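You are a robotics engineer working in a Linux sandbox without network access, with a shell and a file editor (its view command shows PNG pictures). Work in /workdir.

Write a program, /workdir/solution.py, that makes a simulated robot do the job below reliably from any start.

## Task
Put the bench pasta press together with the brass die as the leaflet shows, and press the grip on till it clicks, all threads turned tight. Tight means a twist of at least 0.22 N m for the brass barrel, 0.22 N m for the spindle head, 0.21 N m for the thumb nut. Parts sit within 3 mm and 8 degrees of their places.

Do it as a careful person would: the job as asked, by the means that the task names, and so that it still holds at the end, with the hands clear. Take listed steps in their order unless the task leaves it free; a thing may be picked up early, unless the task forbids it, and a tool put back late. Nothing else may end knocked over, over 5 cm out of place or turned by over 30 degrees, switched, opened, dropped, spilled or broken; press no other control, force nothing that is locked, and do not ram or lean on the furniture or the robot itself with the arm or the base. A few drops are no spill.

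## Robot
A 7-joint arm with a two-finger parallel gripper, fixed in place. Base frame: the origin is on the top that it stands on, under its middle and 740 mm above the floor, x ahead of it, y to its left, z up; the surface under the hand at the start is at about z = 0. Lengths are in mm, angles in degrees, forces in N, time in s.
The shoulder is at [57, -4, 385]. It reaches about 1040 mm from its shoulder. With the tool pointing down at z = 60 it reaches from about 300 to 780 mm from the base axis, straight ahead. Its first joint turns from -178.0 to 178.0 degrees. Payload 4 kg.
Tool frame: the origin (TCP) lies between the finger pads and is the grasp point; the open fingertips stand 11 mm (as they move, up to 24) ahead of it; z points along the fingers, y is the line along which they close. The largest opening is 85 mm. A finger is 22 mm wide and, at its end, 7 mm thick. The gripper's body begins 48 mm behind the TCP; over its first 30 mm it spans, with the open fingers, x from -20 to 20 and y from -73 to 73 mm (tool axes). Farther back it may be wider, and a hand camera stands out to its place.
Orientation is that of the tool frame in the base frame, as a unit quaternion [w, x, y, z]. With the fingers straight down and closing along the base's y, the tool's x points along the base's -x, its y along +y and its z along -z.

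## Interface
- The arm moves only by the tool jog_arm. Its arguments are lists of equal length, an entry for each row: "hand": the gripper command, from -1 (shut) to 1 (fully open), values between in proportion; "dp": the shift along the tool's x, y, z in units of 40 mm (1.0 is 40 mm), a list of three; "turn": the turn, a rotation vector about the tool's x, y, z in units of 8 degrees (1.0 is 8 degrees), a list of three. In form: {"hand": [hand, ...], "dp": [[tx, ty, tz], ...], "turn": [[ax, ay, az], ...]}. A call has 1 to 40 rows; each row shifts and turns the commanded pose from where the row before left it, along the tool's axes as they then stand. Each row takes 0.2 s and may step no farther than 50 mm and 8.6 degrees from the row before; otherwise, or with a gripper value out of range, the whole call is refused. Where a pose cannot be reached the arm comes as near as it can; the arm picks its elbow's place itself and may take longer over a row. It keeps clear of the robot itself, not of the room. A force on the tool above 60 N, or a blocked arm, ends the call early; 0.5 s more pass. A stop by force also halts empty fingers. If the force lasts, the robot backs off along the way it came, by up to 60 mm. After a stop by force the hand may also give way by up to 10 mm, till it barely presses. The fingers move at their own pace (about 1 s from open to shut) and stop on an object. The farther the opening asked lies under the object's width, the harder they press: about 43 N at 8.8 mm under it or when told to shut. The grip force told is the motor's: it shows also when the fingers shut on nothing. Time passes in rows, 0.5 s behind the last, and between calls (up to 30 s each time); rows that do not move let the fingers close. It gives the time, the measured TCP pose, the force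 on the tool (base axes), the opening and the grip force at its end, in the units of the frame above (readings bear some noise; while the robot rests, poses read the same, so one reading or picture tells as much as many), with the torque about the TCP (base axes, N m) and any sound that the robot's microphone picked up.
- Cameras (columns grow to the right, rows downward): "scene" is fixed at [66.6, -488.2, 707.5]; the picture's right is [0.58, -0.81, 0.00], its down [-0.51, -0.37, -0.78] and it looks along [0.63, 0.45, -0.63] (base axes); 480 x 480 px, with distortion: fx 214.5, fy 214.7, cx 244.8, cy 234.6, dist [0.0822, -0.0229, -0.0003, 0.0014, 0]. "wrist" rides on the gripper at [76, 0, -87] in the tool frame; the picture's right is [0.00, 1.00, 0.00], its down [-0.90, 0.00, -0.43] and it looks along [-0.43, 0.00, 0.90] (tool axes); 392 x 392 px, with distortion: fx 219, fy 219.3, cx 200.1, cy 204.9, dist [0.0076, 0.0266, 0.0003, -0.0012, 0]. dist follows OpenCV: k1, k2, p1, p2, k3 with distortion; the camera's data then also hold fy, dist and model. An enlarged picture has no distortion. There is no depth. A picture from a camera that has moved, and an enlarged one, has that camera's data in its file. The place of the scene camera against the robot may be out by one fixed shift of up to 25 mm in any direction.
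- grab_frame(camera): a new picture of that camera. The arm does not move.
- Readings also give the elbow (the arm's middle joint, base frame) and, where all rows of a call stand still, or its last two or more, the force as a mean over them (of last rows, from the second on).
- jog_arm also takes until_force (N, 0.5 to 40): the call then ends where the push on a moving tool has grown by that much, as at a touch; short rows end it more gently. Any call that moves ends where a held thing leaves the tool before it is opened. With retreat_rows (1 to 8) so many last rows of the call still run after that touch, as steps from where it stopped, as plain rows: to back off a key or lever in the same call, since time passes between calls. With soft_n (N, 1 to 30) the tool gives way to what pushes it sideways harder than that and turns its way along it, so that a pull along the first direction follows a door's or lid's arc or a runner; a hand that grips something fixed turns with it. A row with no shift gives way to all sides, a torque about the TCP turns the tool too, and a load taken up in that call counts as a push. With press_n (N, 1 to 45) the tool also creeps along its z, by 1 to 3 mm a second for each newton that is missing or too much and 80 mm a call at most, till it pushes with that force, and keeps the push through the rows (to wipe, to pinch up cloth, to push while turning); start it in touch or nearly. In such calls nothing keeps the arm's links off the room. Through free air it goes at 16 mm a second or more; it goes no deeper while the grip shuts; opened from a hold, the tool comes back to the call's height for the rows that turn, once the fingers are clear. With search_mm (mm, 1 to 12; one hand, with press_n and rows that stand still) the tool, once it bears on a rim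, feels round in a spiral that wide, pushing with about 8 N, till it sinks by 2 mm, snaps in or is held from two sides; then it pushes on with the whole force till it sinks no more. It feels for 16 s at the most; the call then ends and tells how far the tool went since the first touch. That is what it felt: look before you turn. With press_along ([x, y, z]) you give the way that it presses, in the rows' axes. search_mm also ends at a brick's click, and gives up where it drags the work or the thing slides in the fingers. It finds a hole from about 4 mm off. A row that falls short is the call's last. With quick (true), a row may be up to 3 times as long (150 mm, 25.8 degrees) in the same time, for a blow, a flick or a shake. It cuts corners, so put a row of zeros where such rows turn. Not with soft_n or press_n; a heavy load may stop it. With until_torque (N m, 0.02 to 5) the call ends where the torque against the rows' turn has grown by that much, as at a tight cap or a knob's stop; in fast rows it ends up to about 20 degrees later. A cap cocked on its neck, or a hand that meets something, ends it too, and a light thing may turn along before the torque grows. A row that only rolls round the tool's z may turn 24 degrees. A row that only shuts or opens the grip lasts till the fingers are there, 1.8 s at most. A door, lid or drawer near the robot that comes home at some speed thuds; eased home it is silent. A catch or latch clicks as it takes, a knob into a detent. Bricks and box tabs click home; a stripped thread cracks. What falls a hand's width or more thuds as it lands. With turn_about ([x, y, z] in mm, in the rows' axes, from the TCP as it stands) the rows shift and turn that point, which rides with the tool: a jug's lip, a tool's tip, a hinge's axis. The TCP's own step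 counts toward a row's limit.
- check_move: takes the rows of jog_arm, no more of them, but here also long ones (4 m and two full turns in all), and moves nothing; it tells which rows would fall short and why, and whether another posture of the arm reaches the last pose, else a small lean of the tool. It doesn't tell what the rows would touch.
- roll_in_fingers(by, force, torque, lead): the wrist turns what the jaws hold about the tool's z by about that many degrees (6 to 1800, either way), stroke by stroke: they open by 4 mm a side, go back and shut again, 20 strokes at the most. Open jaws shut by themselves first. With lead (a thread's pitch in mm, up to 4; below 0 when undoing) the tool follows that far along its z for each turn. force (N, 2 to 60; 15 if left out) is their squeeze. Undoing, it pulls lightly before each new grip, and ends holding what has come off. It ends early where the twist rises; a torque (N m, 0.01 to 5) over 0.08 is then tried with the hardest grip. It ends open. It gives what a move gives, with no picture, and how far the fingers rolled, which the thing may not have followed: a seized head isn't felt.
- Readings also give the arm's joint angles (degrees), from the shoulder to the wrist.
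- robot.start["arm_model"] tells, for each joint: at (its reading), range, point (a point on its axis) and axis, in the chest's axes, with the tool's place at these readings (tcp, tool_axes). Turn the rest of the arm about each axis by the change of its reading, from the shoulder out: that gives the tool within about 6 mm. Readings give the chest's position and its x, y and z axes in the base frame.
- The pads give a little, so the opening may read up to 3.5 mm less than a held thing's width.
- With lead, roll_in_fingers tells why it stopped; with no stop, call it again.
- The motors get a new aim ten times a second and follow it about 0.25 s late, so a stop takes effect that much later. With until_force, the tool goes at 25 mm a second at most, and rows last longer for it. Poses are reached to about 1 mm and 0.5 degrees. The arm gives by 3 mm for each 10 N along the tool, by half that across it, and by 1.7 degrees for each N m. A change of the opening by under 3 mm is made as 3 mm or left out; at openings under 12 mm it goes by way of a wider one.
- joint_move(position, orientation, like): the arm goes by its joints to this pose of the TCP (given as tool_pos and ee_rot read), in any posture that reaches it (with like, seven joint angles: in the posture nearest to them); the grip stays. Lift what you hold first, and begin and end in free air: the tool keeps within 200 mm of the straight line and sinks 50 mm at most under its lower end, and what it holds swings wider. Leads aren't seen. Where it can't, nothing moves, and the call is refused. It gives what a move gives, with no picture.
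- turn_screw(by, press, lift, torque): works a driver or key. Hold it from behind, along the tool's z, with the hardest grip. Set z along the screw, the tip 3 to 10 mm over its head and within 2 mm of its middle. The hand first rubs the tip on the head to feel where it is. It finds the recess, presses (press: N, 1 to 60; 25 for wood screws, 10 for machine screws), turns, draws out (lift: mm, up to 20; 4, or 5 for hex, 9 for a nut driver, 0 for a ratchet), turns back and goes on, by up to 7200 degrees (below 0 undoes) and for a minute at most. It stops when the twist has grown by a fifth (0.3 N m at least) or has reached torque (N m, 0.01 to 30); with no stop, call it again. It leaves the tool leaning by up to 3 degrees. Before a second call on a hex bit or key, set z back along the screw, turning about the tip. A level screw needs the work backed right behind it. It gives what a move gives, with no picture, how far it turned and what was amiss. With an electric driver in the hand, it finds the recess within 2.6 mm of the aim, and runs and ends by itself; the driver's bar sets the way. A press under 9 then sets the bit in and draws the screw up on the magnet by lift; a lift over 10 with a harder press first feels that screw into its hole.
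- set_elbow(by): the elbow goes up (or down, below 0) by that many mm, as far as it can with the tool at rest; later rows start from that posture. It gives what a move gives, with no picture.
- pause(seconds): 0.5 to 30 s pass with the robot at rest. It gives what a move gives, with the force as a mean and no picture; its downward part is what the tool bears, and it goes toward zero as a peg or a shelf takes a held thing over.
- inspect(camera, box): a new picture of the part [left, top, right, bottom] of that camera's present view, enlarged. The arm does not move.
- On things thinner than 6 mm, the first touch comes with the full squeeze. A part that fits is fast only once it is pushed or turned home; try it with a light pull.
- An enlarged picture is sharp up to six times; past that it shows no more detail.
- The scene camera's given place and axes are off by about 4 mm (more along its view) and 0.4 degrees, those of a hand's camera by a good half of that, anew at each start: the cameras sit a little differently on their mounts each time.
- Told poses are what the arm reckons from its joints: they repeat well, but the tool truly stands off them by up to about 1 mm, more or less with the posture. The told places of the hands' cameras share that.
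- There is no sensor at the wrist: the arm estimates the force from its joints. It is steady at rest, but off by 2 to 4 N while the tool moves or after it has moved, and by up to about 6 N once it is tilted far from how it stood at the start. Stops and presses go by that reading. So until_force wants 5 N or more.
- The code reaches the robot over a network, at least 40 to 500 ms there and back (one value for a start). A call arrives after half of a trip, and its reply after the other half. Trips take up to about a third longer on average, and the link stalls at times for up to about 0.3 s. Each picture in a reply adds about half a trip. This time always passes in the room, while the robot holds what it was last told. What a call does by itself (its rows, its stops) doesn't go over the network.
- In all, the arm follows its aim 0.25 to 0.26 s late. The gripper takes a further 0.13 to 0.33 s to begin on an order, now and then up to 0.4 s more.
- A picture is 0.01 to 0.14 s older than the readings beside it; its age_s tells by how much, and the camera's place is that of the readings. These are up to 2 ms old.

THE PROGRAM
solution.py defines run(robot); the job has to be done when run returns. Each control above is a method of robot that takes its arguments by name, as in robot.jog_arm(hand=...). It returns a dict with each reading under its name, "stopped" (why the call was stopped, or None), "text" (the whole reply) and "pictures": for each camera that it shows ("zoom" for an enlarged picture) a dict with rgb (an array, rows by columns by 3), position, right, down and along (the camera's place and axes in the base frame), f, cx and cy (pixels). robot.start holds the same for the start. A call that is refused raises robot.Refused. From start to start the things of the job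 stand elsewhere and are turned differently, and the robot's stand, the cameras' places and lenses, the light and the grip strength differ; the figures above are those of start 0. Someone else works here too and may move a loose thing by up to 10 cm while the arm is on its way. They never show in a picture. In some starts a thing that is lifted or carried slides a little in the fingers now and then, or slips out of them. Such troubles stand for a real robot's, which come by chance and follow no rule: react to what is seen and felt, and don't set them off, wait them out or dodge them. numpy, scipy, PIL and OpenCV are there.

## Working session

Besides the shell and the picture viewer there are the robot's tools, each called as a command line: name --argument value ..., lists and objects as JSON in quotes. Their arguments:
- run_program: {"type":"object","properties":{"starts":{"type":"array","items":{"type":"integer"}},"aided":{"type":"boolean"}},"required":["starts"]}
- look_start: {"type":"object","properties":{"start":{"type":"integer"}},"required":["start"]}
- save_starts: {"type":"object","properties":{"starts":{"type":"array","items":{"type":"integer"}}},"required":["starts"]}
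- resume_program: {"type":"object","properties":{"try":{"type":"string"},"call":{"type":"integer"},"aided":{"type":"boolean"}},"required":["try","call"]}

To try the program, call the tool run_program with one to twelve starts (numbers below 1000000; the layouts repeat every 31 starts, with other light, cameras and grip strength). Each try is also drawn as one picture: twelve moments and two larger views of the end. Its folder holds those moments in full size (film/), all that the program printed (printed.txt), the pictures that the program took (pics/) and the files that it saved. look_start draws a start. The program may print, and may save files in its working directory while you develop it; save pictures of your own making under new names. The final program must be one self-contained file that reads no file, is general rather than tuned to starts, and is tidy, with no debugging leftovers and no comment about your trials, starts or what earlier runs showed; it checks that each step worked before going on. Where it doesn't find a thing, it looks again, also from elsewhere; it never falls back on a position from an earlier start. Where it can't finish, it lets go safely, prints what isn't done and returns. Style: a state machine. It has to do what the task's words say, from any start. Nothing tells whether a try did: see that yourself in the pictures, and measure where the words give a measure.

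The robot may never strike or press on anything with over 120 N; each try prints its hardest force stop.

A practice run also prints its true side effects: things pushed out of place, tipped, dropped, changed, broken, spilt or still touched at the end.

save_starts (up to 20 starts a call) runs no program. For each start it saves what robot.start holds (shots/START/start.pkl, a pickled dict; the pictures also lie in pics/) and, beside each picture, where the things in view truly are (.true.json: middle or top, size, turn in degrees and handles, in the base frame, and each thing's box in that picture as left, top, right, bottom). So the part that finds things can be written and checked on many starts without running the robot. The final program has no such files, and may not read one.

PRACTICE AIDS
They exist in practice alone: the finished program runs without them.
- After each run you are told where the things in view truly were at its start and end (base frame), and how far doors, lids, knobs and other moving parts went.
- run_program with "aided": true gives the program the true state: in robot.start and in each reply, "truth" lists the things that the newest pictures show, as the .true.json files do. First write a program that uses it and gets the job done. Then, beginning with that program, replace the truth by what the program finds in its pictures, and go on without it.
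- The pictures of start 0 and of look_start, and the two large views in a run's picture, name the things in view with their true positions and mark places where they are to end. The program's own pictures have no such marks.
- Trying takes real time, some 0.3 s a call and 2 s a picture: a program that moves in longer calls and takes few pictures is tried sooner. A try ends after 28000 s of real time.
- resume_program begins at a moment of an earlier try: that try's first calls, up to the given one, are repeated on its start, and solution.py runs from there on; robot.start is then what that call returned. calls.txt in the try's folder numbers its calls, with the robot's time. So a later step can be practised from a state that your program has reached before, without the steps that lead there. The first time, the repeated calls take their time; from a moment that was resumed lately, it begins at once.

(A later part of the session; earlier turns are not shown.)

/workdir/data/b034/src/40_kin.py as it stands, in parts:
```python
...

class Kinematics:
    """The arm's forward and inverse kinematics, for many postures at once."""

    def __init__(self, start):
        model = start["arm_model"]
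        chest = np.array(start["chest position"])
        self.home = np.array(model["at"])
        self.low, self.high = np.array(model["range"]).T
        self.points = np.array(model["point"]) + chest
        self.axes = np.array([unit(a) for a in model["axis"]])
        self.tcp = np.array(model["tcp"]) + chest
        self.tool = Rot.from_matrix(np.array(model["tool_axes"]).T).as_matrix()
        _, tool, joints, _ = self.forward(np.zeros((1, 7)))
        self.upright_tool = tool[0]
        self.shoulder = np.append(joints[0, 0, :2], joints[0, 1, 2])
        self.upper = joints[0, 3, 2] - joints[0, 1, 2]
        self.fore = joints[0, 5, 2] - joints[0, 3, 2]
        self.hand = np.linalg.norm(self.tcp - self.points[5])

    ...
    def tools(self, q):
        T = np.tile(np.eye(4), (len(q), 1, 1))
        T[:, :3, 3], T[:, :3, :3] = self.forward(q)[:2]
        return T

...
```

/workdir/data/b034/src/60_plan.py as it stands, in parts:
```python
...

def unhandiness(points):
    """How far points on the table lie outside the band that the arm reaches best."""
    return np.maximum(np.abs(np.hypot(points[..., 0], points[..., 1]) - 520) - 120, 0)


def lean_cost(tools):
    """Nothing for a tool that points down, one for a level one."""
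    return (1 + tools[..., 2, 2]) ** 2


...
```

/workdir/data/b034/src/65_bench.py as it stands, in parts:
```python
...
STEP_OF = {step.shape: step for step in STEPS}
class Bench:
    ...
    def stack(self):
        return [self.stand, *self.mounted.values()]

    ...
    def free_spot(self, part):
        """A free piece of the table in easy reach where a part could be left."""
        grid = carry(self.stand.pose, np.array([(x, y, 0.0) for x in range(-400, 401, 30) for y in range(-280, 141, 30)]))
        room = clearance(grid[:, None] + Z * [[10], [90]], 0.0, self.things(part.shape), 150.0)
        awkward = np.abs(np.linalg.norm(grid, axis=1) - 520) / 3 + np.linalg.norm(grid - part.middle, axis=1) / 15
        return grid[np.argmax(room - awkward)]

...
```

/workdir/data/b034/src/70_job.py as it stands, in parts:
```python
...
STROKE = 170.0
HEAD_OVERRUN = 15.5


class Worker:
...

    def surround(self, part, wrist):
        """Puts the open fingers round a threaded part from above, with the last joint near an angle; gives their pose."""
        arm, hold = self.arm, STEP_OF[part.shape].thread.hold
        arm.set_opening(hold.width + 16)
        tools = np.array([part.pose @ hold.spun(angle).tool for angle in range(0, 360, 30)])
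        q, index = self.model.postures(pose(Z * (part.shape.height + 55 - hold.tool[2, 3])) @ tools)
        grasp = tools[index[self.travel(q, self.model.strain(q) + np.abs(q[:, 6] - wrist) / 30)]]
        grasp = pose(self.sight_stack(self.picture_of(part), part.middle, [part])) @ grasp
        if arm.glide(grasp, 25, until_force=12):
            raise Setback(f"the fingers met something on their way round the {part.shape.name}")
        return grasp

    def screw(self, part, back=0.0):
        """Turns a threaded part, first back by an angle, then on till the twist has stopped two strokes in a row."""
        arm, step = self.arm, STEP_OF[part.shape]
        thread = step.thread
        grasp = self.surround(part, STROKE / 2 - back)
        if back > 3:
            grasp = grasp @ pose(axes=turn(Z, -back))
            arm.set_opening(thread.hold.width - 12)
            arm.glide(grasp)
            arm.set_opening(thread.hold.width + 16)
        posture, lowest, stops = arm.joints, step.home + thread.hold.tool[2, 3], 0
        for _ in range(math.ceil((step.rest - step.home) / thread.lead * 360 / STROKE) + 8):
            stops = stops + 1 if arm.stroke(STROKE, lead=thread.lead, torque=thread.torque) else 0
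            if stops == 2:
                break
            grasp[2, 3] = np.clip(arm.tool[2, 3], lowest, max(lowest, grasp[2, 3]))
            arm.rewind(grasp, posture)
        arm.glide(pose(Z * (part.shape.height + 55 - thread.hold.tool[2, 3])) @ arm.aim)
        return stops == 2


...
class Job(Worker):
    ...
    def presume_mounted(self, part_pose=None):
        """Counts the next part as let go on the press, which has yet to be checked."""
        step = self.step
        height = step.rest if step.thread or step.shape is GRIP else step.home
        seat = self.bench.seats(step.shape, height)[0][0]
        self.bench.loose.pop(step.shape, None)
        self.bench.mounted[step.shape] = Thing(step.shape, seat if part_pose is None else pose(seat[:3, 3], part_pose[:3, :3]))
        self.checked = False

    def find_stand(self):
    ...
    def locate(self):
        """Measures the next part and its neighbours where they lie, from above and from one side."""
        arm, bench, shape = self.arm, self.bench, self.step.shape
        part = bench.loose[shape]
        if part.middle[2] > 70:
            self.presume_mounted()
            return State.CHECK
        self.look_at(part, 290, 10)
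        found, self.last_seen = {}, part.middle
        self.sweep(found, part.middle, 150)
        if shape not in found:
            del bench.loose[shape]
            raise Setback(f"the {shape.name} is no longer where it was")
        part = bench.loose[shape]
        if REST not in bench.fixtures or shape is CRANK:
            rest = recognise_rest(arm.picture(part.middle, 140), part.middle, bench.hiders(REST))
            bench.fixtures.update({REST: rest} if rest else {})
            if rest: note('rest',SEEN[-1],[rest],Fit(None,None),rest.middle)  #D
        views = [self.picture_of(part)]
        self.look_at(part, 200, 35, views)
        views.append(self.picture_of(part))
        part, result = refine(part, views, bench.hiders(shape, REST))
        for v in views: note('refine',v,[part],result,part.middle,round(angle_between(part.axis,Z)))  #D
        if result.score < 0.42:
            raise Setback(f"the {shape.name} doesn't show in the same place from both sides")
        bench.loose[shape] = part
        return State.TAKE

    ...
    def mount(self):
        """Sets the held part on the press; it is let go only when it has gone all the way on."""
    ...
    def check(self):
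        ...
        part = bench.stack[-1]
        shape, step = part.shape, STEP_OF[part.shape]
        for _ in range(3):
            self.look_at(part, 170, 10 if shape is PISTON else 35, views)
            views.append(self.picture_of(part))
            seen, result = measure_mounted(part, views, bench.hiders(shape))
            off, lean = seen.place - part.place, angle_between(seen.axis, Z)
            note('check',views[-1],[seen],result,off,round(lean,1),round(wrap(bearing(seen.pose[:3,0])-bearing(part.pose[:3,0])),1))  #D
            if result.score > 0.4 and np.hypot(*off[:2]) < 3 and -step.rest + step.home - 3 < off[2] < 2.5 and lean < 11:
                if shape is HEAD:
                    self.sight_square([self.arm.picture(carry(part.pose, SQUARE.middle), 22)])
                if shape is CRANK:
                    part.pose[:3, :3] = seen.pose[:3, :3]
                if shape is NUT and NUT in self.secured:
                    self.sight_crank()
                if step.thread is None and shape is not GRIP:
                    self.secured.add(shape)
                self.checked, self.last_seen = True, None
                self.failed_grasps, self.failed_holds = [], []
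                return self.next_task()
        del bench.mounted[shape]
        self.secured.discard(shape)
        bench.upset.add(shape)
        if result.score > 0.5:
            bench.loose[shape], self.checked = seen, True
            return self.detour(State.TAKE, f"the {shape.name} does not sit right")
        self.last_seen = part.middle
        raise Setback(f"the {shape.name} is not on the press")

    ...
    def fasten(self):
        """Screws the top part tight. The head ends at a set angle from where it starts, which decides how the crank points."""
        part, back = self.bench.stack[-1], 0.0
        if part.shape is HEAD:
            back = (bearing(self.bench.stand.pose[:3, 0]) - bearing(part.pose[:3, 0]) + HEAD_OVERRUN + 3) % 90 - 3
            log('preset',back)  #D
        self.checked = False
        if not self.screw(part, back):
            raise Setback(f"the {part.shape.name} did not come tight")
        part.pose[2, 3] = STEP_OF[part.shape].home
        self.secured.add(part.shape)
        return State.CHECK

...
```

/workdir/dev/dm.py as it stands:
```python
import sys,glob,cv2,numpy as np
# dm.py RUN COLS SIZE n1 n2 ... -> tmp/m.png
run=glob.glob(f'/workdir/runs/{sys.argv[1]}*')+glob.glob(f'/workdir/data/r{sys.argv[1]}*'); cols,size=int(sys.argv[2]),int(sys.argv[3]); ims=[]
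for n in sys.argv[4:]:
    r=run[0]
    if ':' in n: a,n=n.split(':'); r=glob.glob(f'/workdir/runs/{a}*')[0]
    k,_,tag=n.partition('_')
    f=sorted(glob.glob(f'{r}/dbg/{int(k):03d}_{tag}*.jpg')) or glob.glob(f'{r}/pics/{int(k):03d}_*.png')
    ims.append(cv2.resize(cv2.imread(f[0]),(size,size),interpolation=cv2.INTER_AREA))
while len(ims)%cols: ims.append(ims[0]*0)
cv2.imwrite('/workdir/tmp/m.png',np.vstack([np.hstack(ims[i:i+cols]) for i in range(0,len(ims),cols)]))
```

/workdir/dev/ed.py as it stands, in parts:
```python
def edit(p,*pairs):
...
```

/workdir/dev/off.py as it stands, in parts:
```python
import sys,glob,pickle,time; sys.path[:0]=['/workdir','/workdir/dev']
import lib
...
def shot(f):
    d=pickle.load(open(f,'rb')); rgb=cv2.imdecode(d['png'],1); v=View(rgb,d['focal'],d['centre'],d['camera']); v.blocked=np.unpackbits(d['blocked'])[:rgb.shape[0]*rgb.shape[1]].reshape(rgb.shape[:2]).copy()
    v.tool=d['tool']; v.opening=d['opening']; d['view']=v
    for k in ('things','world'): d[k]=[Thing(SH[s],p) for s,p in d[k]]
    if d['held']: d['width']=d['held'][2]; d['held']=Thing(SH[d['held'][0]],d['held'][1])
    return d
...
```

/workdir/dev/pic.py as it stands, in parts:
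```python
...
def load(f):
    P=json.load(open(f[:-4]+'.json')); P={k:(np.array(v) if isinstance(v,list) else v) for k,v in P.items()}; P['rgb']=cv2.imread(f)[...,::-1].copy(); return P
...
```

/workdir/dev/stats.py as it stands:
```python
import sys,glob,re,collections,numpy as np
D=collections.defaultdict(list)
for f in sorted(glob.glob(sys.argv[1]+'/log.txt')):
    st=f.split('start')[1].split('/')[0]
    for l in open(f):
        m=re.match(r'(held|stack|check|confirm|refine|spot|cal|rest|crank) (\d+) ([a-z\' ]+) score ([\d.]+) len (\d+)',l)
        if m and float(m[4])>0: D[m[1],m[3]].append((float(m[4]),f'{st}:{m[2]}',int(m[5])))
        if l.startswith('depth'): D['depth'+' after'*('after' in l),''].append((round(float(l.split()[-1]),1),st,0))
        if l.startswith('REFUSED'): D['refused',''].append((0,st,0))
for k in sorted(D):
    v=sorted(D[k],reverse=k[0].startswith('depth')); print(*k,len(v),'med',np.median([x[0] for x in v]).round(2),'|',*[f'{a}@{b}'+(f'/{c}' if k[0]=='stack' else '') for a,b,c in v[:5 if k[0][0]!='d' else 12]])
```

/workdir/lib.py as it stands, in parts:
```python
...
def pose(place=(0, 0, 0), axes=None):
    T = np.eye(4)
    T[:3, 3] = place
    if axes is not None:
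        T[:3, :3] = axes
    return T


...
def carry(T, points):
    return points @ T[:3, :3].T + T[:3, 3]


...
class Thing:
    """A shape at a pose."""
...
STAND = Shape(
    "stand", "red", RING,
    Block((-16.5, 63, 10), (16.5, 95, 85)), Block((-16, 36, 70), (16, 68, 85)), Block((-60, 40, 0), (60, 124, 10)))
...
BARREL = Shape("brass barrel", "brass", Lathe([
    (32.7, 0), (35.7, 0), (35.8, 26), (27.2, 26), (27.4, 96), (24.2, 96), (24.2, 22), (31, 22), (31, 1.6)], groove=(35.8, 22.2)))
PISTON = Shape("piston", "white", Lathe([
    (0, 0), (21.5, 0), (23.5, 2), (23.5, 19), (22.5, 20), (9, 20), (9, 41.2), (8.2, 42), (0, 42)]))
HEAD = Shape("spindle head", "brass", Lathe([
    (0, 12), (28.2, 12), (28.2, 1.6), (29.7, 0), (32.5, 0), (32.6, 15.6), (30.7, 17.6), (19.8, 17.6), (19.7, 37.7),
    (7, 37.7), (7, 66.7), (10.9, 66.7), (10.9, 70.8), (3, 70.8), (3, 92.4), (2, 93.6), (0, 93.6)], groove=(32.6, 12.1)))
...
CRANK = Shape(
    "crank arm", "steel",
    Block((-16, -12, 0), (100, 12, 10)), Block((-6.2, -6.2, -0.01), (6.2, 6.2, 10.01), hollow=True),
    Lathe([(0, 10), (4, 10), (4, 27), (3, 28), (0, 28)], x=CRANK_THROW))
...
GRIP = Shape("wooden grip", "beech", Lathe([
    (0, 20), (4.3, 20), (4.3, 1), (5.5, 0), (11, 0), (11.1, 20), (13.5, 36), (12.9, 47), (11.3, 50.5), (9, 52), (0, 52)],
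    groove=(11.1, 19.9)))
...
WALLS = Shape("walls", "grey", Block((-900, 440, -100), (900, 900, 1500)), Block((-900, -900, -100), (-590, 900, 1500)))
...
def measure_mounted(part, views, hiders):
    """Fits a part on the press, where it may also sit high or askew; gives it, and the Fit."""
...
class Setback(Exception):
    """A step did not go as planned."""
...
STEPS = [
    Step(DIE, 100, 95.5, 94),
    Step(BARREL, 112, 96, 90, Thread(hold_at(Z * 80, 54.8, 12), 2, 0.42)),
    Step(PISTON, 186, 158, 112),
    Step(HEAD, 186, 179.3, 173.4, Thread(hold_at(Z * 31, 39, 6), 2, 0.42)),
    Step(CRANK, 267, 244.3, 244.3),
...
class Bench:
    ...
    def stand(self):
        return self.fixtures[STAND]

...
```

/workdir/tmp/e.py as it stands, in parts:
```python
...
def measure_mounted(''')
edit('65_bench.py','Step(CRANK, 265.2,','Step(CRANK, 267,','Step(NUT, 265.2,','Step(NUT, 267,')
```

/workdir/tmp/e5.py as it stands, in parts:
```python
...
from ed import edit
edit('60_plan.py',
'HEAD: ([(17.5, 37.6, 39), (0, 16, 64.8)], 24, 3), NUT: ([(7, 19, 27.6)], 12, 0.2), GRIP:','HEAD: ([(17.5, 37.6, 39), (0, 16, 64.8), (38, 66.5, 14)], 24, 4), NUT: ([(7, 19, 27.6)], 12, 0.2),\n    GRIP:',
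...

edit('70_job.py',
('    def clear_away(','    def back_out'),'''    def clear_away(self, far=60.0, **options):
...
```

```bash
cd /workdir; python dev/stats.py 'data/b03[23]/*' | grep -i 'check piston\|refine spindle\|spot spindle\|^cal'; cat src/35_find.py; python dev/dm.py 034_start76 4 330 182_check 225_check 203_refine 205_refine
```

```text
cal stand 24 med 0.66 | 0.58@46:12 0.59@49:12 0.61@35:12 0.61@38:12 0.61@51:12
check piston 26 med 0.65 | 0.47@35:214 0.49@41:171 0.51@47:201 0.53@39:153 0.53@53:144
refine spindle head 118 med 0.6 | 0.46@49:158 0.46@49:160 0.51@38:162 0.51@38:164 0.52@33:237
spot spindle head 42 med 0.63 | 0.53@44:170 0.58@43:161 0.58@51:157 0.59@45:207 0.59@45:225
# ---------------------------------------------------------------- finding things on the table

def resting(shape, tilt=0.0, roll=0.0, lift=0.0):
    """A shape lying on the table with its middle over the origin, tipped towards x."""
    axes = turn(Y, tilt) @ turn(X, roll)
    middle = axes @ shape.middle
    return pose((-middle[0], -middle[1], lift - (shape.corners @ axes[2]).min()), axes)


def against_table(view):
    """Each pixel's colour as the logarithm of its ratio to the bare table round it."""
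    colour = np.log(cv2.GaussianBlur(view.rgb.astype(np.float32), (0, 0), 0.7) + 8)
    tint = colour - colour.mean(2, keepdims=True)
    wooden = (view.blocked == 0) & (tint[..., 0] > tint[..., 1]) & (tint[..., 1] > tint[..., 2])
    if wooden.sum() < 100:
        return np.zeros_like(colour)
    ratio = colour - np.median(colour[wooden], axis=0)
    shrink = max(1.0, view.focal / view.eye[2] * 8)
    for limit in (2.5, 1.5):
        bare = (unlikeness(ratio) < limit) & (view.blocked == 0)
        sums = np.dstack([colour, np.ones(bare.shape, np.float32)]) * bare[..., None]
        sums = cv2.resize(sums, None, fx=1 / shrink, fy=1 / shrink, interpolation=cv2.INTER_AREA)
        sums = cv2.GaussianBlur(sums, (0, 0), 3) + 0.05 * cv2.GaussianBlur(sums, (0, 0), 12) + 1e-3 * sums.mean((0, 1))
        ratio = colour - cv2.resize(sums[..., :3] / (sums[..., 3:] + 1e-9), bare.shape[::-1])
    return ratio


def unlikeness(ratio):
    """Over one where a colour is more than the table's grain or a shadow."""
    light = ratio.mean(-1)
    tint = np.linalg.norm(ratio - light[..., None], axis=-1)
    return np.hypot(tint / 0.07, light / np.where(light > 0, 0.16, 0.26))


# Ranges of brightness, of green over red and of blue over green, all against the table.
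COLOURS = {
    "red": [((-9, 9), (-9, -0.15), (0.05, 9))],
    "blue": [((-9, 9), (0.42, 9), (0.3, 9))],
    "brass": [((-9, 9), (-0.3, 0.3), (-9, -0.19)), ((0.7, 9), (0, 0.42), (-9, 0.3))],
    "white": [((0.4, 9), (0.06, 0.42), (0.02, 0.45))],
    "paper": [((0.25, 9), (0.03, 0.42), (0, 0.45))],
    "steel": [((-9, 9), (0.08, 0.42), (0.05, 0.45))],
    "black": [((-9, 0.3), (0.08, 0.42), (0.05, 0.45))],
    "beech": [((0.14, 0.75), (-0.15, 0.1), (-0.28, 0.02))],
    "walnut": [((-9, -0.1), (-0.2, 0.12), (-0.1, 0.2))]}


def colour_masks(view):
    """For each of the colours, the pixels that have it."""
    ratio = against_table(view)
    measures = ratio.mean(2), ratio[..., 1] - ratio[..., 0], ratio[..., 2] - ratio[..., 1]
    within = lambda box: np.all([(low < m) & (m < high) for m, (low, high) in zip(measures, box)], axis=0)
    return {name: np.any([within(box) for box in boxes], axis=0) & (view.blocked == 0) for name, boxes in COLOURS.items()}


def spots(view, strength, size, height, least):
    """The places on a level where a map has its blobs of about some size, the strongest first."""
    sigma = size * view.focal / (view.eye[2] - height) / 2
    smooth = cv2.GaussianBlur(strength.astype(np.float32), (0, 0), sigma)
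    blobs = smooth - 0.8 * cv2.GaussianBlur(smooth, (0, 0), 4 * sigma)
    window = np.ones((2 * math.ceil(1.5 * sigma) + 1,) * 2, np.uint8)
    rows, columns = np.nonzero((blobs >= cv2.dilate(blobs, window)) & (blobs > least))
    order = np.argsort(-blobs[rows, columns])
    return view.on_level(np.column_stack([columns, rows])[order], height)


class Scan:
    """A view made ready for trying many outlines at many places."""

    BINS = 12

    def __init__(self, view, point, grain):
        """`grain` is the size that a pixel is to have at the point, in mm."""
        factor = min(1.0, 1 / (grain * view.scale(point)))
        size = tuple(round(factor * n) for n in view.rgb.shape[1::-1])
        factor = size[0] / view.rgb.shape[1]
        shrink = lambda picture: cv2.resize(picture, size, interpolation=cv2.INTER_AREA)
        self.view = View(shrink(view.rgb), view.focal * factor, (view.centre + 0.5) * factor - 0.5, view.camera)
        self.grain = 1 / self.view.scale(point)
        self.margin = max(size)
        unseen = shrink(view.blocked.astype(np.float32)) > 0
        dx, dy = self.view.slopes(1.0)
        maps = []
        for nx, ny, _ in (heading(180 * k / self.BINS) for k in range(self.BINS)):
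            across, along = np.linalg.norm(dx * nx + dy * ny, axis=2), np.linalg.norm(dx * ny - dy * nx, axis=2)
            clear = np.maximum(across - 2 * along - 1.5, 0)
            maps.append(cv2.GaussianBlur(cv2.dilate(clear / (clear + 3), np.ones((3, 3))), (0, 0), 1.0))
        self.colours = {name: shrink(mask.astype(np.float32)) for name, mask in colour_masks(view).items()}
        maps += self.colours.values()
        maps = np.where(unseen, 0.3, maps).astype(np.float32)
        self.maps = np.pad(maps, [(0, 0)] + [(self.margin, self.margin)] * 2, constant_values=0.3)

    def _sums(self, layers, pixels, shifts):
        _, height, width = self.maps.shape
        cells = np.round(pixels).astype(int) + self.margin
        index = (layers * height + cells[:, 1]) * width + cells[:, 0]
        return self.maps.take(index[:, None] + shifts @ [1, width], mode="clip").mean(0)

    def slide(self, thing, span):
        """Slides a thing over the table by up to `span`; gives how well it fits at the best place, and that thing."""
        view = self.view
        points, tangents = outline([thing], view.eye, 4 * self.grain)
        pixels = view.project(points)
        along = view.project(points + 0.1 * tangents) - pixels
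        bins = np.round(np.arctan2(along[:, 0], -along[:, 1]) / np.pi * self.BINS).astype(int) % self.BINS
        inside = view.cover([thing])
        if inside.sum() < 20:
            return 0.0, thing
        round_it = cv2.dilate(inside, np.ones((11, 11))) - cv2.dilate(inside, np.ones((5, 5)))
        steps = np.arange(-math.ceil(span / self.grain / 2), math.ceil(span / self.grain / 2) + 1) * 2
        shifts = np.stack(np.meshgrid(steps, steps), -1).reshape(-1, 2)
        score = self._sums(bins, pixels, shifts)
        for mask, weight in ((inside, 0.5), (round_it, -0.3)):
            cells = np.argwhere(mask)[:, ::-1]
            score += weight * self._sums(self.BINS + list(COLOURS).index(thing.shape.colour), cells[::len(cells) // 60 + 1], shifts)
        best = np.argmax(score)
        found = view.on_level(view.project(thing.middle) + shifts[best], thing.middle[2])
        return float(score[best]), thing.moved(pose(found - thing.middle))

    def area(self, colour, point, radius):
        """How many square mm near a point have a colour."""
        disc = np.zeros(self.view.blocked.shape, np.float32)
        cv2.circle(disc, self.view.project(point).astype(int).tolist(), int(radius / self.grain), 1, -1)
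        return (disc * self.colours[colour]).sum() * self.grain ** 2

    def best(self, shape, rest, point, span, yaws, keep=2):
        """The best few ways, well apart in their turn, that a shape could rest near a point."""
        point = self.view.on_level(self.view.project(point), carry(rest, shape.middle)[2]) * [1, 1, 0]
        tried = [(*self.slide(Thing(shape, pose(point, turn(Z, yaw)) @ rest), span), yaw) for yaw in yaws]
        kept = []
        for score, thing, yaw in sorted(tried, key=lambda entry: -entry[0]):
            if len(kept) < keep and all(abs(wrap(yaw - other)) > 45 for _, _, other in kept):
                kept.append((score, thing, yaw))
        return [entry[:2] for entry in kept]


# The ways that each part can lie, as (tilt, roll, number of turns to try); the usual way comes first.
LIES = {
    DIE: [(0, 0, 1), (180, 0, 1), (90, 0, 24)],
    SPARE_DIE: [(0, 0, 1)],
    BARREL: [(96.9, 0, 36), (0, 0, 1), (180, 0, 1)],
    PISTON: [(0, 0, 1), (90, 0, 24), (123, 0, 24)],
    HEAD: [(111.1, 0, 36), (0, 0, 1)],
    CRANK: [(0, 0, 36), (0, 90, 36), (0, -90, 36), (-10, 180, 36)],
    NUT: [(0, 0, 1), (180, 0, 1), (90, 0, 18), (45, 0, 18)],
    GRIP: [(86, 0, 24), (0, 0, 1), (180, 0, 1)]}


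def settle(thing, views, reach, hiders=()):
    """Fits a thing that lies on the table; gives it at its measured pose, and the Fit.

    A crank with its pin up may also lie on its rest or lean on it, and either way round.
    """
    starts = [(thing, [5, 5, 0, 0, 0, 6], 0.0)]
    if thing.shape is CRANK and thing.axis[2] > 0.8:
        starts, pixel = [], views[0].project(thing.middle)
        for yaw in bearing(thing.pose[:3, 0]) + np.array([0, 180]):
            for tilt, lift, give in ((0, 0, 0), (0, 12, 0), (18, 0, 1), (-18, 0, 1)):
                lie = pose(axes=turn(Z, yaw)) @ resting(CRANK, tilt, 0, lift)
                point = views[0].on_level(pixel, carry(lie, CRANK.middle)[2]) * [1, 1, 0]
                starts.append((Thing(CRANK, pose(point) @ lie), [5, 5, give, 2 * give, 2 * give, 6], 0.03 * give + lift / 1000))
    tries = []
    for start, slack, doubt in starts:
        result = fit([start], views, pose(start.middle), slack, reach, hiders)
        tries.append((result.score - doubt, start.moved(result.motion), result))
    return max(tries, key=lambda entry: entry[0])[1:]


def refine(thing, views, hiders):
    """Fits a thing in views from several sides, where it may also lean on something; gives it, and the Fit."""
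    shifts = (0, -7, 7) if thing.shape is CRANK else (0,)
    thing, result = max((settle(thing.moved(pose(thing.pose[:3, 0] * shift)), views, 4, hiders) for shift in shifts),
                        key=lambda entry: entry[1].score)
    starts = [thing]
    if thing.shape is CRANK:
        starts += [thing.moved(about(thing.middle, turn(heading(side), 12) @ turn(thing.axis, flip)))
                   for side in range(0, 360, 90) for flip in (0, 180)]
    tries = [(fit([start], views, pose(start.middle), [4, 4, 4, 5, 5, 5], 5, hiders), start) for start in starts]
    free_fit, start = max(tries, key=lambda entry: entry[0].score)
    free = start.moved(free_fit.motion)
    if free_fit.score < result.score + 0.04 or (abs(free.middle[2] - thing.middle[2]) < 3 and angle_between(free.axis, thing.axis) < 4):
        return thing, result
    return free.moved(pose(Z * max(0, -carry(free.pose, free.shape.corners)[:, 2].min()))), free_fit


def recognise(view, point, shapes, upset=()):
    """The thing that lies near a point, with its Fit, or None. Shapes in `upset` may lie in any way."""
    scan, guesses = Scan(view, point, 1.0), []
    for shape in shapes:
        if scan.area(shape.colour, point, 45) > 3 * shape.radius:
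            for tilt, roll, turns in LIES[shape][:None if shape in upset else 1]:
                guesses += scan.best(shape, resting(shape, tilt, roll), point, 36, np.arange(turns) * 360 / turns)
    guesses.sort(key=lambda entry: -entry[0])
    found = []
    for likeness, guess in guesses[:5]:
        if likeness > max(0.45, guesses[0][0] - 0.35):
            thing, result = settle(guess, [view], 3)
            needed = 0.65 if thing.shape in (BARREL, HEAD) else 0.85
            if result.score + 0.35 * likeness > needed and view.share_shown(thing) > 0.35:
                found.append((thing, result))
    return max(found, key=lambda entry: entry[1].evidence, default=None)


def recognise_rest(view, point, hiders):
    """The crank's rest if it is within 90 mm of a point, or None; it is too like the table to make a spot."""
    tries = [settle(guess, [view], 3, hiders)
             for _, guess in Scan(view, point, 1.3).best(REST, resting(REST), point, 90, range(0, 180, 10), 3)]
    rest, result = max(tries, key=lambda entry: entry[1].evidence)
    log('rest?', [(np.round(t.place[:2]).tolist(), round(r.score, 2), round(r.length)) for t, r in tries])  #D
    return rest if (result.score - 0.35) * result.length > 55 else None


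def likely_parts(view, known):
    """The places in a view that could be parts other than the known ones."""
    colours = colour_masks(view)
    marks = np.any([colours[shape.colour] for shape in LIES], axis=0)
    return spots(view, marks & (view.cover(known, 3) == 0), 26, 15, 0.08)


def likely_stands(view):
    """The places in a view that could be the red stand."""
    return spots(view, colour_masks(view)["red"], 70, 50, 0.08)[:3]


def recognise_stand(view, point):
    """The stand if it is near a point, or None."""
    scan = Scan(view, point, 2.2)
    (_, stand), = scan.best(STAND, resting(STAND), point, 50, range(0, 360, 10), 1)
    likeness, stand = scan.slide(stand, 10)
    result = fit([stand], [view], pose(stand.middle), [8, 8, 0, 0, 0, 8], 5)
    return stand.moved(result.motion) if likeness > 0.6 and result.score > 0.5 else None


def recognise_leaflet(views, stand):
    """The leaflet that is propped up behind the stand."""
    view = max(views, key=lambda view: view.camera[:3, 2] @ stand.pose[:3, 1])
    point = carry(stand.pose, 255 * Y + 133 * Z)
    scan, yaws = Scan(view, point, 4), bearing(stand.pose[:3, 0]) + np.arange(-28, 29, 4)
    for span in (170, 50):
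        (_, leaflet), = scan.best(LEAFLET, resting(LEAFLET, 0, -LEAFLET_LEAN), point, span, yaws, 1)
        point = leaflet.middle
    return leaflet.moved(fit([leaflet], views, pose(point), [20, 20, 0, 0, 0, 5], 12, [stand]).motion)


def measure_between_pads(part, view, pads, hiders):
    """Fits a held part, which may have slid or swivelled between the pads; gives it, and the Fit.

    The less of the part shows, the more it is trusted to be where it was.
    """
    def attempt(slide, swivel, give):
        start = part.moved(about(pads[:3, 3], turn(pads[:3, 1], swivel)) @ pose(part.axis * slide))
        result = fit([start], [view], pads, [give, min(give, 0.7), give, 1, min(2 * give, 4), min(give, 1.5)], max(give, 1), hiders)
        seen = start.moved(result.motion)
        far, wide = gap(pads, seen.pose @ inverse(part.pose) @ pads)
        shown = min(1.0, result.length / (8 * part.shape.radius))
        return (result.score - 0.4) * shown - 0.015 * far - 0.04 * math.log1p(wide / 4), seen, result

    tries = [attempt(0, swivel, give) for swivel, give in ((0, 0.3), (0, 2), (0, 5), (-12, 3), (12, 3))]
    for swivels in ((0, -14, 14, -28, 28), (-42, 42, -56, 56, -70, 70, -84, 84)):
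        if max(tries, key=lambda entry: entry[0])[2].score < 0.55:
            tries += [attempt(slide, swivel, 4) for slide in (0, -9, 9, -18, 18) for swivel in swivels]
    measure_between_pads.tries=[round(t[2].score,2) for t in tries[:5]],len(tries)  #D
    return max(tries, key=lambda entry: entry[0])[1:]


def measure_mounted(part, views, hiders):
    """Fits a part on the press, where it may also sit high or askew; gives it, and the Fit."""
    starts = [(part, 1, 0.0)]
    if len(views) > 1:
        starts += [(part.moved(pose(Z * rise)), 4, 0.08) for rise in (8, 18, 32, 48)]
        starts += [(part.moved(pose(Z * 10) @ about(part.place, turn(heading(side), 14))), 4, 0.08) for side in range(0, 360, 90)]
    if part.shape is CRANK:
        starts.append((part.moved(about(part.place, turn(part.pose[:3, 1], 7))), 1, 0.0))
    tries = []
    for start, give, doubt in starts:
        result = fit([start], views, start.pose, [give, give, 2 + give, 2 * give, 2 * give, 3], 1.5 + give, hiders)
        tries.append((result.score - doubt, start.moved(result.motion), result))
    return max(tries, key=lambda entry: entry[0])[1:]
```

View /workdir/tmp/m.png

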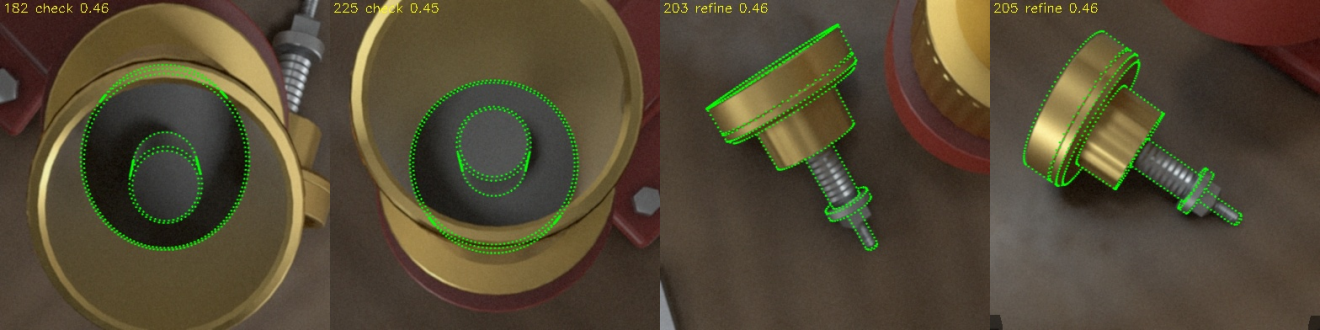

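```bash
cd /workdir; cat > tmp/r4.py <<'E'
import sys; sys.path[:0]=['/workdir/dev']
from off import *
import collections
R=collections.defaultdict(list)
for d in sorted(glob.glob('/workdir/data/b034/034*/dbg')):
    for f in sorted(glob.glob(d+'/*_check.pkl')):
        s=shot(f); t=s['things'][0]; k=[st.shape for st in STEPS].index(t.shape)
        if k==6: continue
        st=STEPS[k+1]; stand=[w for w in s['world'] if w.shape is STAND][0]
        hid=[w for w in s['world'] if w.shape is not WALLS and w.shape is not st.shape]
        place=stand.place*[1,1,0]
        if st.shape is GRIP: place=carry([w for w in s['world'] if w.shape is CRANK][0].pose,X*88)*[1,1,0]
        part=Thing(st.shape,pose(place+Z*(st.rest if st.thread or st.shape is GRIP else st.home)))
        try: seen,r=measure_mounted(part,[s['view']],hid)
        except Exception as e: print(e); continue
        off=seen.place-part.place
        ok=np.hypot(*off[:2])<3 and st.home-st.rest-3<off[2]<2.5
        R[st.shape.name].append((round(r.score,2),round(r.length),bool(ok)))
for k,v in R.items(): print(k,sorted(v)[::-1][:6])
E
python tmp/r4.py; cat src/30_fit.py | sed -n 1,146p
```

```text
brass barrel [(0.22, 529, True), (0.22, 489, False), (0.21, 536, True), (0.19, 532, True), (0.19, 491, True), (0.17, 525, True)]
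piston [(0.0, 0, True), (0.0, 0, True), (0.0, 0, True), (0.0, 0, True), (0.0, 0, True), (0.0, 0, True)]
spindle head [(0.45, 332, True), (0.34, 406, True), (0.33, 551, False), (0.32, 532, False), (0.31, 567, False), (0.31, 532, False)]
crank arm [(0.4, 338, False), (0.29, 332, False), (0.26, 337, True), (0.23, 342, False), (0.2, 382, True), (0.18, 439, True)]
thumb nut [(0.23, 183, True), (0.23, 168, True), (0.23, 165, False), (0.22, 189, False), (0.22, 182, True), (0.22, 167, True)]
wooden grip [(0.0, 0, True), (0.0, 0, True), (0.0, 0, True), (0.0, 0, True), (0.0, 0, True), (0.0, 0, True)]
# ---------------------------------------------------------------- measuring in pictures

class View:
    """A picture without distortion, with its camera's pose and what blocks its sight."""

    def __init__(self, rgb, focal, centre, camera):
        self.rgb, self.focal, self.centre, self.camera = rgb, focal, np.array(centre, float), camera
        self.lab = cv2.cvtColor(rgb.astype(np.float32) / 255, cv2.COLOR_RGB2Lab) * np.float32([1, 1.5, 1.5])
        self.blocked = np.zeros(rgb.shape[:2], np.uint8)
        self._slopes = {}

    @property
    def eye(self):
        return self.camera[:3, 3]

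    def project(self, points):
        local = carry(inverse(self.camera), points)
        return self.centre + self.focal * local[..., :2] / np.maximum(local[..., 2:], 1.0)

    def on_level(self, pixels, height):
        """Where the rays through some pixels meet a level plane."""
        flat = (np.asarray(pixels, float) - self.centre) / self.focal
        rays = flat @ self.camera[:3, :2].T + self.camera[:3, 2]
        return self.eye + rays * (height - self.eye[2]) / np.minimum(rays[..., 2:], -0.05)

    def scale(self, point):
        """Pixels per mm at a point."""
        return self.focal / max((point - self.eye) @ self.camera[:3, 2], 1.0)

    def cover(self, things, border=0):
        """The mask of the pixels that some things cover."""
        mask = np.zeros(self.rgb.shape[:2], np.uint8)
        for thing in things:
            for hull in (carry(thing.pose, hull) for hull in thing.shape.hulls):
                if ((hull - self.eye) @ self.camera[:3, 2]).max() > 1:
                    pixels = np.clip(self.project(hull), -2e4, 2e4)
                    cv2.fillConvexPoly(mask, cv2.convexHull(np.round(pixels).astype(np.int32)), 1)
        return cv2.dilate(mask, np.ones((2 * border + 1,) * 2, np.uint8))

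    def shows(self, pixels, mask=0):
        """Which of some pixels lie in the picture, with nothing in their way and outside a mask."""
        limit = np.array(self.blocked.shape[::-1]) - 3
        cells = np.clip(np.round(pixels), 0, limit).astype(int)
        return np.all((pixels > 2) & (pixels < limit), axis=1) & ((self.blocked | mask)[cells[:, 1], cells[:, 0]] == 0)

    def share_shown(self, thing):
        return self.shows(self.project(carry(thing.pose, thing.shape.corners))).mean()

    def slopes(self, blur):
        """The colour gradients along x and y, in units of the picture's usual gradient."""
        if blur not in self._slopes:
            smooth = cv2.GaussianBlur(self.lab, (0, 0), blur)
            dx, dy = cv2.Scharr(smooth, -1, 1, 0) / 32, cv2.Scharr(smooth, -1, 0, 1) / 32
            usual = np.percentile(np.sqrt((dx ** 2 + dy ** 2).sum(2)), 40) + 0.05
            self._slopes[blur] = dx / usual, dy / usual
        return self._slopes[blur]

    def trace(self, things, spacing, hiders=()):
        """The things' visible edge points, their pixels and their normals in the picture."""
        points, tangents = outline(things, self.eye, spacing, hiders)
        pixels = self.project(points)
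        along = unit(self.project(points + 0.1 * tangents) - pixels)
        shown = self.shows(pixels)
        return points[shown], pixels[shown], (along[:, ::-1] * [1, -1])[shown]

    def edges_across(self, pixels, normals, reach, blur):
        """Offsets and strengths (0 to 1) of the edges that cross each pixel's normal."""
        offsets = np.arange(-reach - 1, reach + 2, dtype=float)
        at = (pixels[:, None] + offsets[:, None] * normals[:, None]).astype(np.float32)
        dx, dy = (cv2.remap(d, at, None, cv2.INTER_CUBIC) for d in self.slopes(blur))
        nx, ny = normals.T[..., None, None]
        across, along = np.linalg.norm(dx * nx + dy * ny, axis=2), np.linalg.norm(dx * ny - dy * nx, axis=2)
        left, mid, right = across[:, :-2], across[:, 1:-1], across[:, 2:]
        peak = (mid > left) & (mid >= right)
        clear = np.maximum(mid - 1.5 * along[:, 1:-1] - 1, 0)
        shift = 0.5 * (right - left) / np.maximum(2 * mid - left - right, 1e-6)
        return offsets[1:-1] + peak * shift, peak * clear / (clear + 2)


def edge_rows(view, things, frame, hiders, width):
    """For one view: how each edge point moves with the things and with the camera, and the edges near it, in mm."""
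    scale = view.scale(frame[:3, 3])
    spacing = max(5 / scale, 0.7 * width)
    points, pixels, normals = view.trace(things, spacing, hiders)
    if not len(points):
        return None
    local = carry(inverse(view.camera), points)
    pull = np.column_stack([normals, -(normals * local[:, :2]).sum(1) / local[:, 2]])
    pull *= view.focal / local[:, 2:] / scale
    in_frame = pull @ view.camera[:3, :3].T @ frame[:3, :3]
    rows = np.hstack([in_frame, np.radians(np.cross(carry(inverse(frame), points), in_frame)),
                      -pull, -np.radians(np.cross(local, pull))])
    width_px = max(width * scale, 0.8)
    blur = 1.0 if width_px < 4 else 2.0
    offsets, strengths = view.edges_across(pixels, normals, math.ceil(3 * width_px), blur)
    return rows, offsets / scale, strengths, width_px / scale, spacing * len(rows)


@dataclass
class Fit:
    """The motion that lays things on their edges, the camera's own correction, and the share found of the edges' length."""

    motion: np.ndarray
    camera: np.ndarray
    score: float = 0.0
    length: float = 0.0

    @property
    def evidence(self):
        return (self.score - 0.4) * self.length


def fit(things, views, frame, slack, reach, hiders=(), camera_slack=(0, 0)):
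    """Moves things as one body till their edges lie on those of the views.

    `slack` gives the likely shifts and turns along the axes of `frame`; `reach` how far off the edges may be.
    """
    give = np.maximum(np.concatenate([slack, np.repeat(camera_slack, 3)]), 1e-4)
    stiffness = np.diag(1 / give ** 2)
    finest = max(0.2, 0.8 / max(view.scale(frame[:3, 3]) for view in views))
    rounds = max(1, math.ceil(math.log(max(reach / finest, 1), 1.7)))
    result, total = Fit(np.eye(4), np.eye(4)), np.zeros(12)
    for width in [*np.geomspace(max(reach, finest), finest, rounds + 1), finest]:
        moved, pivot = [thing.moved(result.motion) for thing in things], result.motion @ frame
        data = [edge_rows(view, moved, pivot, hiders, width) for view in views]
        data = [d for d in data if d is not None]
        if sum(len(d[0]) for d in data) < 12:
            return Fit(np.eye(4), np.eye(4))
        step = np.zeros(12)
        for _ in range(6):
            A, b, found = stiffness.copy(), -stiffness @ total, []
            for rows, offsets, strengths, sigma, _ in data:
                weights = strengths * np.exp(-0.5 * ((offsets - (rows @ step)[:, None]) / sigma) ** 2)
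                found.append(np.minimum(weights.max(1) * 3, 1))
                weights /= (weights.sum(1, keepdims=True) + 0.15) * len(rows) / 100 * max(sigma, 0.3) ** 2
                A += rows.T @ (rows * weights.sum(1, keepdims=True))
                b += rows.T @ (weights * offsets).sum(1)
            step = np.linalg.solve(A, b)
        total += step
        result = Fit(pivot @ twist(step[:6]) @ inverse(frame), result.camera @ twist(step[6:]),
                     float(np.concatenate(found).mean()), sum(d[4] for d in data))
        for view in views:
            view.camera = view.camera @ twist(step[6:])
    return result
```

```bash
cd /workdir; python dev/stats.py 'data/b03[23]/*' | grep '^check'; cat > tmp/r5.py <<'E'
import sys; sys.path[:0]=['/workdir/dev']
from off import *
R=[]
for d in sorted(glob.glob('/workdir/data/b03[34]/03*/dbg')):
    for f in sorted(glob.glob(d+'/*_stack.pkl')):
        s=shot(f)
        if s['things'][-1].shape is not BARREL or s['held']: continue
        stand=[w for w in s['world'] if w.shape is STAND][0]
        hid=[w for w in s['world'] if w.shape is not WALLS and w.shape is not PISTON]
        part=Thing(PISTON,pose(stand.place*[1,1,0]+Z*112))
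        seen,r=measure_mounted(part,[s['view']],hid)
        R.append((round(r.score,2),round(r.length),(seen.place-part.place).round(1).tolist()))
print(sorted(R)[::-1][:10])
E
python tmp/r5.py; grep -h '^check.*piston' data/b03*/*/log.txt | awk '{print $5,$7,$8,$9,$10,$11}' | sort | head -20
```

```text
check brass barrel 46 med 0.8 | 0.66@49:124 0.68@38:126 0.68@49:87 0.72@31:131 0.73@51:125
check brass die 29 med 0.9 | 0.85@43:56 0.86@34:57 0.86@55:60 0.87@51:53 0.87@55:84
check crank arm 18 med 0.88 | 0.8@33:428 0.8@43:262 0.81@44:273 0.83@54:267 0.84@38:298
check piston 26 med 0.65 | 0.47@35:214 0.49@41:171 0.51@47:201 0.53@39:153 0.53@53:144
check spindle head 41 med 0.76 | 0.26@31:236 0.62@38:229 0.64@39:185 0.69@40:205 0.7@31:238
check thumb nut 30 med 0.91 | 0.78@40:309 0.79@46:313 0.8@43:292 0.8@46:267 0.81@47:372
check wooden grip 30 med 0.89 | 0.67@50:469 0.69@40:419 0.7@43:382 0.77@40:399 0.8@39:357
[(0.6, 237, [-0.9, 2.3, -7.4]), (0.58, 240, [-0.7, 1.4, -7.8]), (0.57, 260, [0.1, 1.4, -8.9]), (0.57, 251, [0.1, 1.7, -9.1]), (0.56, 253, [-1.8, 1.3, -8.1]), (0.56, 246, [-0.4, 1.4, -9.3]), (0.56, 245, [-0.7, 1.2, -9.0]), (0.56, 232, [1.4, 1.2, -8.9]), (0.55, 249, [-1.1, 1.1, -8.6]), (0.54, 242, [1.3, 2.0, -7.4])]
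0.45 376 [-0. -0.8 -1.7] 0.2
0.46 404 [-0.4 -1.4 -0.8] 0.6
0.47 371 [ 0.5 0.6 -1.3]
0.48 387 [-0.9 -0.8 -1.5] 0.2
0.49 369 [-0.3 1.2 -0.1] 0.6
0.5 386 [-0.4 -0.2 -1.2] 0.1
0.51 391 [-0.7 -0. -1.3] 0.0
0.53 379 [ 0.5 -0.5 -1.2]
0.53 384 [-0.3 0.1 -1.3] 0.0
0.53 433 [-0.8 -0.1 -1.6] 0.0
0.54 384 [-0.3 -0. -1.2] 0.0
0.56 362 [-0. 1.9 1.1] 0.8
0.56 380 [ 0.4 -0.2 -1.4]
0.59 453 [-0.4 -0.6 -1.5] 0.1
0.6 370 [ 0.3 0.2 -1.2]
0.6 394 [-0.1 -0.7 -1.1] 0.2
0.61 384 [-0.1 0.2 -1.6] 0.1
0.61 386 [-0.3 -0. -1. ]
0.62 388 [ 0.3 0.4 -1.1]
0.63 363 [-0.9 1.7 0.8] 0.9
```

```bash
cd /workdir; cat >> tmp/r5.py <<'E'
print([r for r in sorted(R)[::-1] if r[2][2]>-5.5][:12], len(R))
E
python tmp/r5.py | tail -1
```

```text
[] 23
```

```bash
cd /workdir; cat dev/ed.py; cat > tmp/e1.py <<'E'
import sys; sys.path[:0]=['/workdir/dev']
from ed import edit
edit('70_job.py',
 "HEAD_OVERRUN = 15.5\n","",
 ("    def screw(self, part, back=0.0):","        posture, lowest, stops"),
 '''    def screw(self, part):
        """Turns a threaded part till the twist has stopped two strokes in a row; tells whether it did."""
        arm, step = self.arm, STEP_OF[part.shape]
        thread = step.thread
        grasp = self.surround(part)
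''',
 '''    def surround(self, part, wrist):
        """Puts the open fingers round a threaded part from above, with the last joint near an angle; gives their pose."""''',
 '''    def surround(self, part):
        """Puts the open fingers round a threaded part from above, with the wrist wound back for a stroke; gives their pose."""''',
 "np.abs(q[:, 6] - wrist) / 30","np.abs(q[:, 6] - STROKE / 2) / 30",
 ("        \"\"\"Screws the top part tight. The head","        self.checked = False\n        if not self.screw(part, back)"),
 '''        """Screws the top part tight."""
        part = self.bench.stack[-1]
''',
 "self.screw(part, back)","self.screw(part)",
 "            if result.score > 0.4 and np.hypot(*off[:2]) < 3 and -step.rest + step.home - 3 < off[2] < 2.5 and lean < 11:\n                if shape is HEAD:",
 "            shown = result.score > (0.35 if shape is PISTON else 0.5) and seen.place[2] > step.home - 3.5\n            if shown and np.hypot(*off[:2]) < 3 and off[2] < 2.5 and lean < 11:\n                if shape is HEAD and HEAD in self.secured:",
 "        if result.score > 0.5:\n            bench.loose[shape], self.checked","        if shown and result.score > 0.5:\n            bench.loose[shape], self.checked",
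 "        if result.score < 0.42:\n            raise Setback(f\"the {shape.name} doesn't show in the same","        if result.score < 0.36:\n            raise Setback(f\"the {shape.name} doesn't show in the same",
)
edit('40_kin.py',
 "class Kinematics:","POST_BEARING = 126.0\n\n\nclass Kinematics:",
 '''        self.low, self.high = np.array(model["range"]).T
''','''        self.low, self.high = np.array(model["range"]).T
        self.high[0] = POST_BEARING
''',
 '''    """The arm's forward and inverse kinematics, for many postures at once."""''',
 '''    """The arm's forward and inverse kinematics, for many postures at once; its first joint ends at the post of its mount."""''')
edit('60_plan.py',
 ('def unhandiness(points):','def lean_cost'),
 '''def unhandiness(points):
    """How far points on the table lie outside the band that the arm reaches best, or towards the post that bars its way."""
    x, y = points[..., 0], points[..., 1]
    return np.maximum(np.abs(np.hypot(x, y) - 520) - 120, 0) + np.maximum(150 - x, 0) * (y > 0)


''',
 '''    """Nothing for a tool that points down, one for a level one."""
    return (1 + tools[..., 2, 2]) ** 2''',
 '''    """Nothing for a tool that points down, one for a level one, and much more for one that points up."""
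    return (1 + tools[..., 2, 2]) ** 2 + 10 * np.maximum(tools[..., 2, 2] - 0.2, 0)''')
edit('65_bench.py',
 "awkward = np.abs(np.linalg.norm(grid, axis=1) - 520) / 3 + np.linalg.norm(grid - part.middle, axis=1) / 15",
 "awkward = unhandiness(grid) + np.abs(np.linalg.norm(grid, axis=1) - 520) / 4 + np.linalg.norm(grid - part.middle, axis=1) / 15")
E
python tmp/e1.py; dev/build.sh; sed -n '/def screw/,/return stops/p;/def fasten/,/def press/p' src/70_job.py; cat src/00_head.py
```

```text
def edit(p,*pairs):
    p='/workdir/src/'+p; s=open(p).read()
    for a,b in zip(pairs[::2],pairs[1::2]):
        if isinstance(a,tuple):
            i=s.index(a[0]); j=s.index(a[1],i); s=s[:i]+b+s[j:]
        else:
            assert s.count(a)==1,(s.count(a),a); s=s.replace(a,b)
    open(p,'w').write(s)
    def screw(self, part):
        """Turns a threaded part till the twist has stopped two strokes in a row; tells whether it did."""
        arm, step = self.arm, STEP_OF[part.shape]
        thread = step.thread
        grasp = self.surround(part)
        posture, lowest, stops = arm.joints, step.home + thread.hold.tool[2, 3], 0
        for _ in range(math.ceil((step.rest - step.home) / thread.lead * 360 / STROKE) + 8):
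            stops = stops + 1 if arm.stroke(STROKE, lead=thread.lead, torque=thread.torque) else 0
            if stops == 2:
                break
            grasp[2, 3] = np.clip(arm.tool[2, 3], lowest, max(lowest, grasp[2, 3]))
            arm.rewind(grasp, posture)
        arm.glide(pose(Z * (part.shape.height + 55 - thread.hold.tool[2, 3])) @ arm.aim)
        return stops == 2
    def fasten(self):
        """Screws the top part tight."""
        part = self.bench.stack[-1]
        self.checked = False
        if not self.screw(part):
            raise Setback(f"the {part.shape.name} did not come tight")
        part.pose[2, 3] = STEP_OF[part.shape].home
        self.secured.add(part.shape)
        return State.CHECK

    def press(self):
"""Puts the bench pasta press together: die, barrel, piston, spindle head, crank, nut, grip.

Lengths are in mm and angles in degrees. A pose is a 4 x 4 matrix in the base frame.
"""
import math
from collections import Counter
from contextlib import suppress
from dataclasses import dataclass, replace
from enum import Enum, auto
from functools import cache

import cv2
import numpy as np
from scipy.spatial.transform import Rotation as Rot

X, Y, Z = np.eye(3)


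# ---------------------------------------------------------------- poses

def unit(v):
    v = np.asarray(v, float)
    return v / np.maximum(np.linalg.norm(v, axis=-1, keepdims=True), 1e-9)


def wrap(angle, period=360):
    return (angle + period / 2) % period - period / 2


def turn(axis, angle):
    return Rot.from_rotvec(unit(axis) * math.radians(angle)).as_matrix()


def heading(angle):
    return np.array([math.cos(math.radians(angle)), math.sin(math.radians(angle)), 0.0])


def bearing(v):
    return math.degrees(math.atan2(v[1], v[0]))


def angle_between(a, b):
    return math.degrees(math.acos(np.clip(unit(a) @ unit(b), -1, 1)))


def axes_from(z, x):
    """Axes with the given z, their x as near to the given one as can be."""
    z = unit(z)
    x = unit(x - z * (z @ x))
    return np.column_stack([x, np.cross(z, x), z])


def pose(place=(0, 0, 0), axes=None):
    T = np.eye(4)
    T[:3, 3] = place
    if axes is not None:
        T[:3, :3] = axes
    return T


def about(point, rotation):
    """The motion that turns the world about a point."""
    return pose(point - rotation @ point, rotation)


def inverse(T):
    return np.linalg.inv(T)


def carry(T, points):
    return points @ T[:3, :3].T + T[:3, 3]


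def gap(A, B):
    """How far apart two poses are, in mm and in degrees."""
    swing = Rot.from_matrix(A[:3, :3].T @ B[:3, :3]).magnitude()
    return np.linalg.norm(A[:3, 3] - B[:3, 3]), math.degrees(swing)


def twist(x):
    """The pose for a shift x[:3] and a rotation vector x[3:] in degrees."""
    return pose(x[:3], Rot.from_rotvec(np.radians(x[3:])).as_matrix())


def spread_over(length, spacing):
    """Evenly spaced fractions of a length."""
    count = max(1, round(length / spacing))
    return (np.arange(count) + 0.5) / count
```

```bash
cd /workdir; cat > tmp/w2.py <<'E'
import sys,os; sys.path[:0]=['/workdir/dev']
from off import *
W=pickle.load(open('/workdir/data/worlds.pkl','rb')); S={}
for d in sorted(glob.glob('/workdir/data/b03*/03*/dbg')):
    st=int(d.split('start')[1].split('/')[0]); k=st%31
    if k in W: continue
    w={}
    for f in sorted(glob.glob(d+'/*_ck_TAKE.pkl'))[::-1]:
        c=pickle.load(open(f,'rb'))
        w.update(c['fixtures']); w.update(c['loose'])
    w.pop('walls',None); w.pop("robot's mount",None)
    need=[s.shape.name for s in STEPS]
    miss=[n for n in need if n not in w]
    print(st,k,miss,os.path.exists(f'/workdir/shots/{k}/start.pkl'))
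    if not miss: W[k]=w
print(sorted(W)); pickle.dump(W,open('/workdir/data/worlds.pkl','wb'))
E
cp data/worlds.pkl data/worlds17.pkl; python tmp/w2.py
```

```text
43 12 [] True
44 13 [] True
45 14 [] True
47 16 [] True
48 17 [] True
52 21 [] True
53 22 [] True
54 23 [] True
55 24 [] True
56 25 [] True
58 27 [] True
59 28 [] True
60 29 [] True
61 30 [] True
[0, 1, 2, 3, 4, 5, 6, 7, 8, 9, 10, 11, 12, 13, 14, 15, 16, 17, 18, 19, 20, 21, 22, 23, 24, 25, 26, 27, 28, 29, 30]
```

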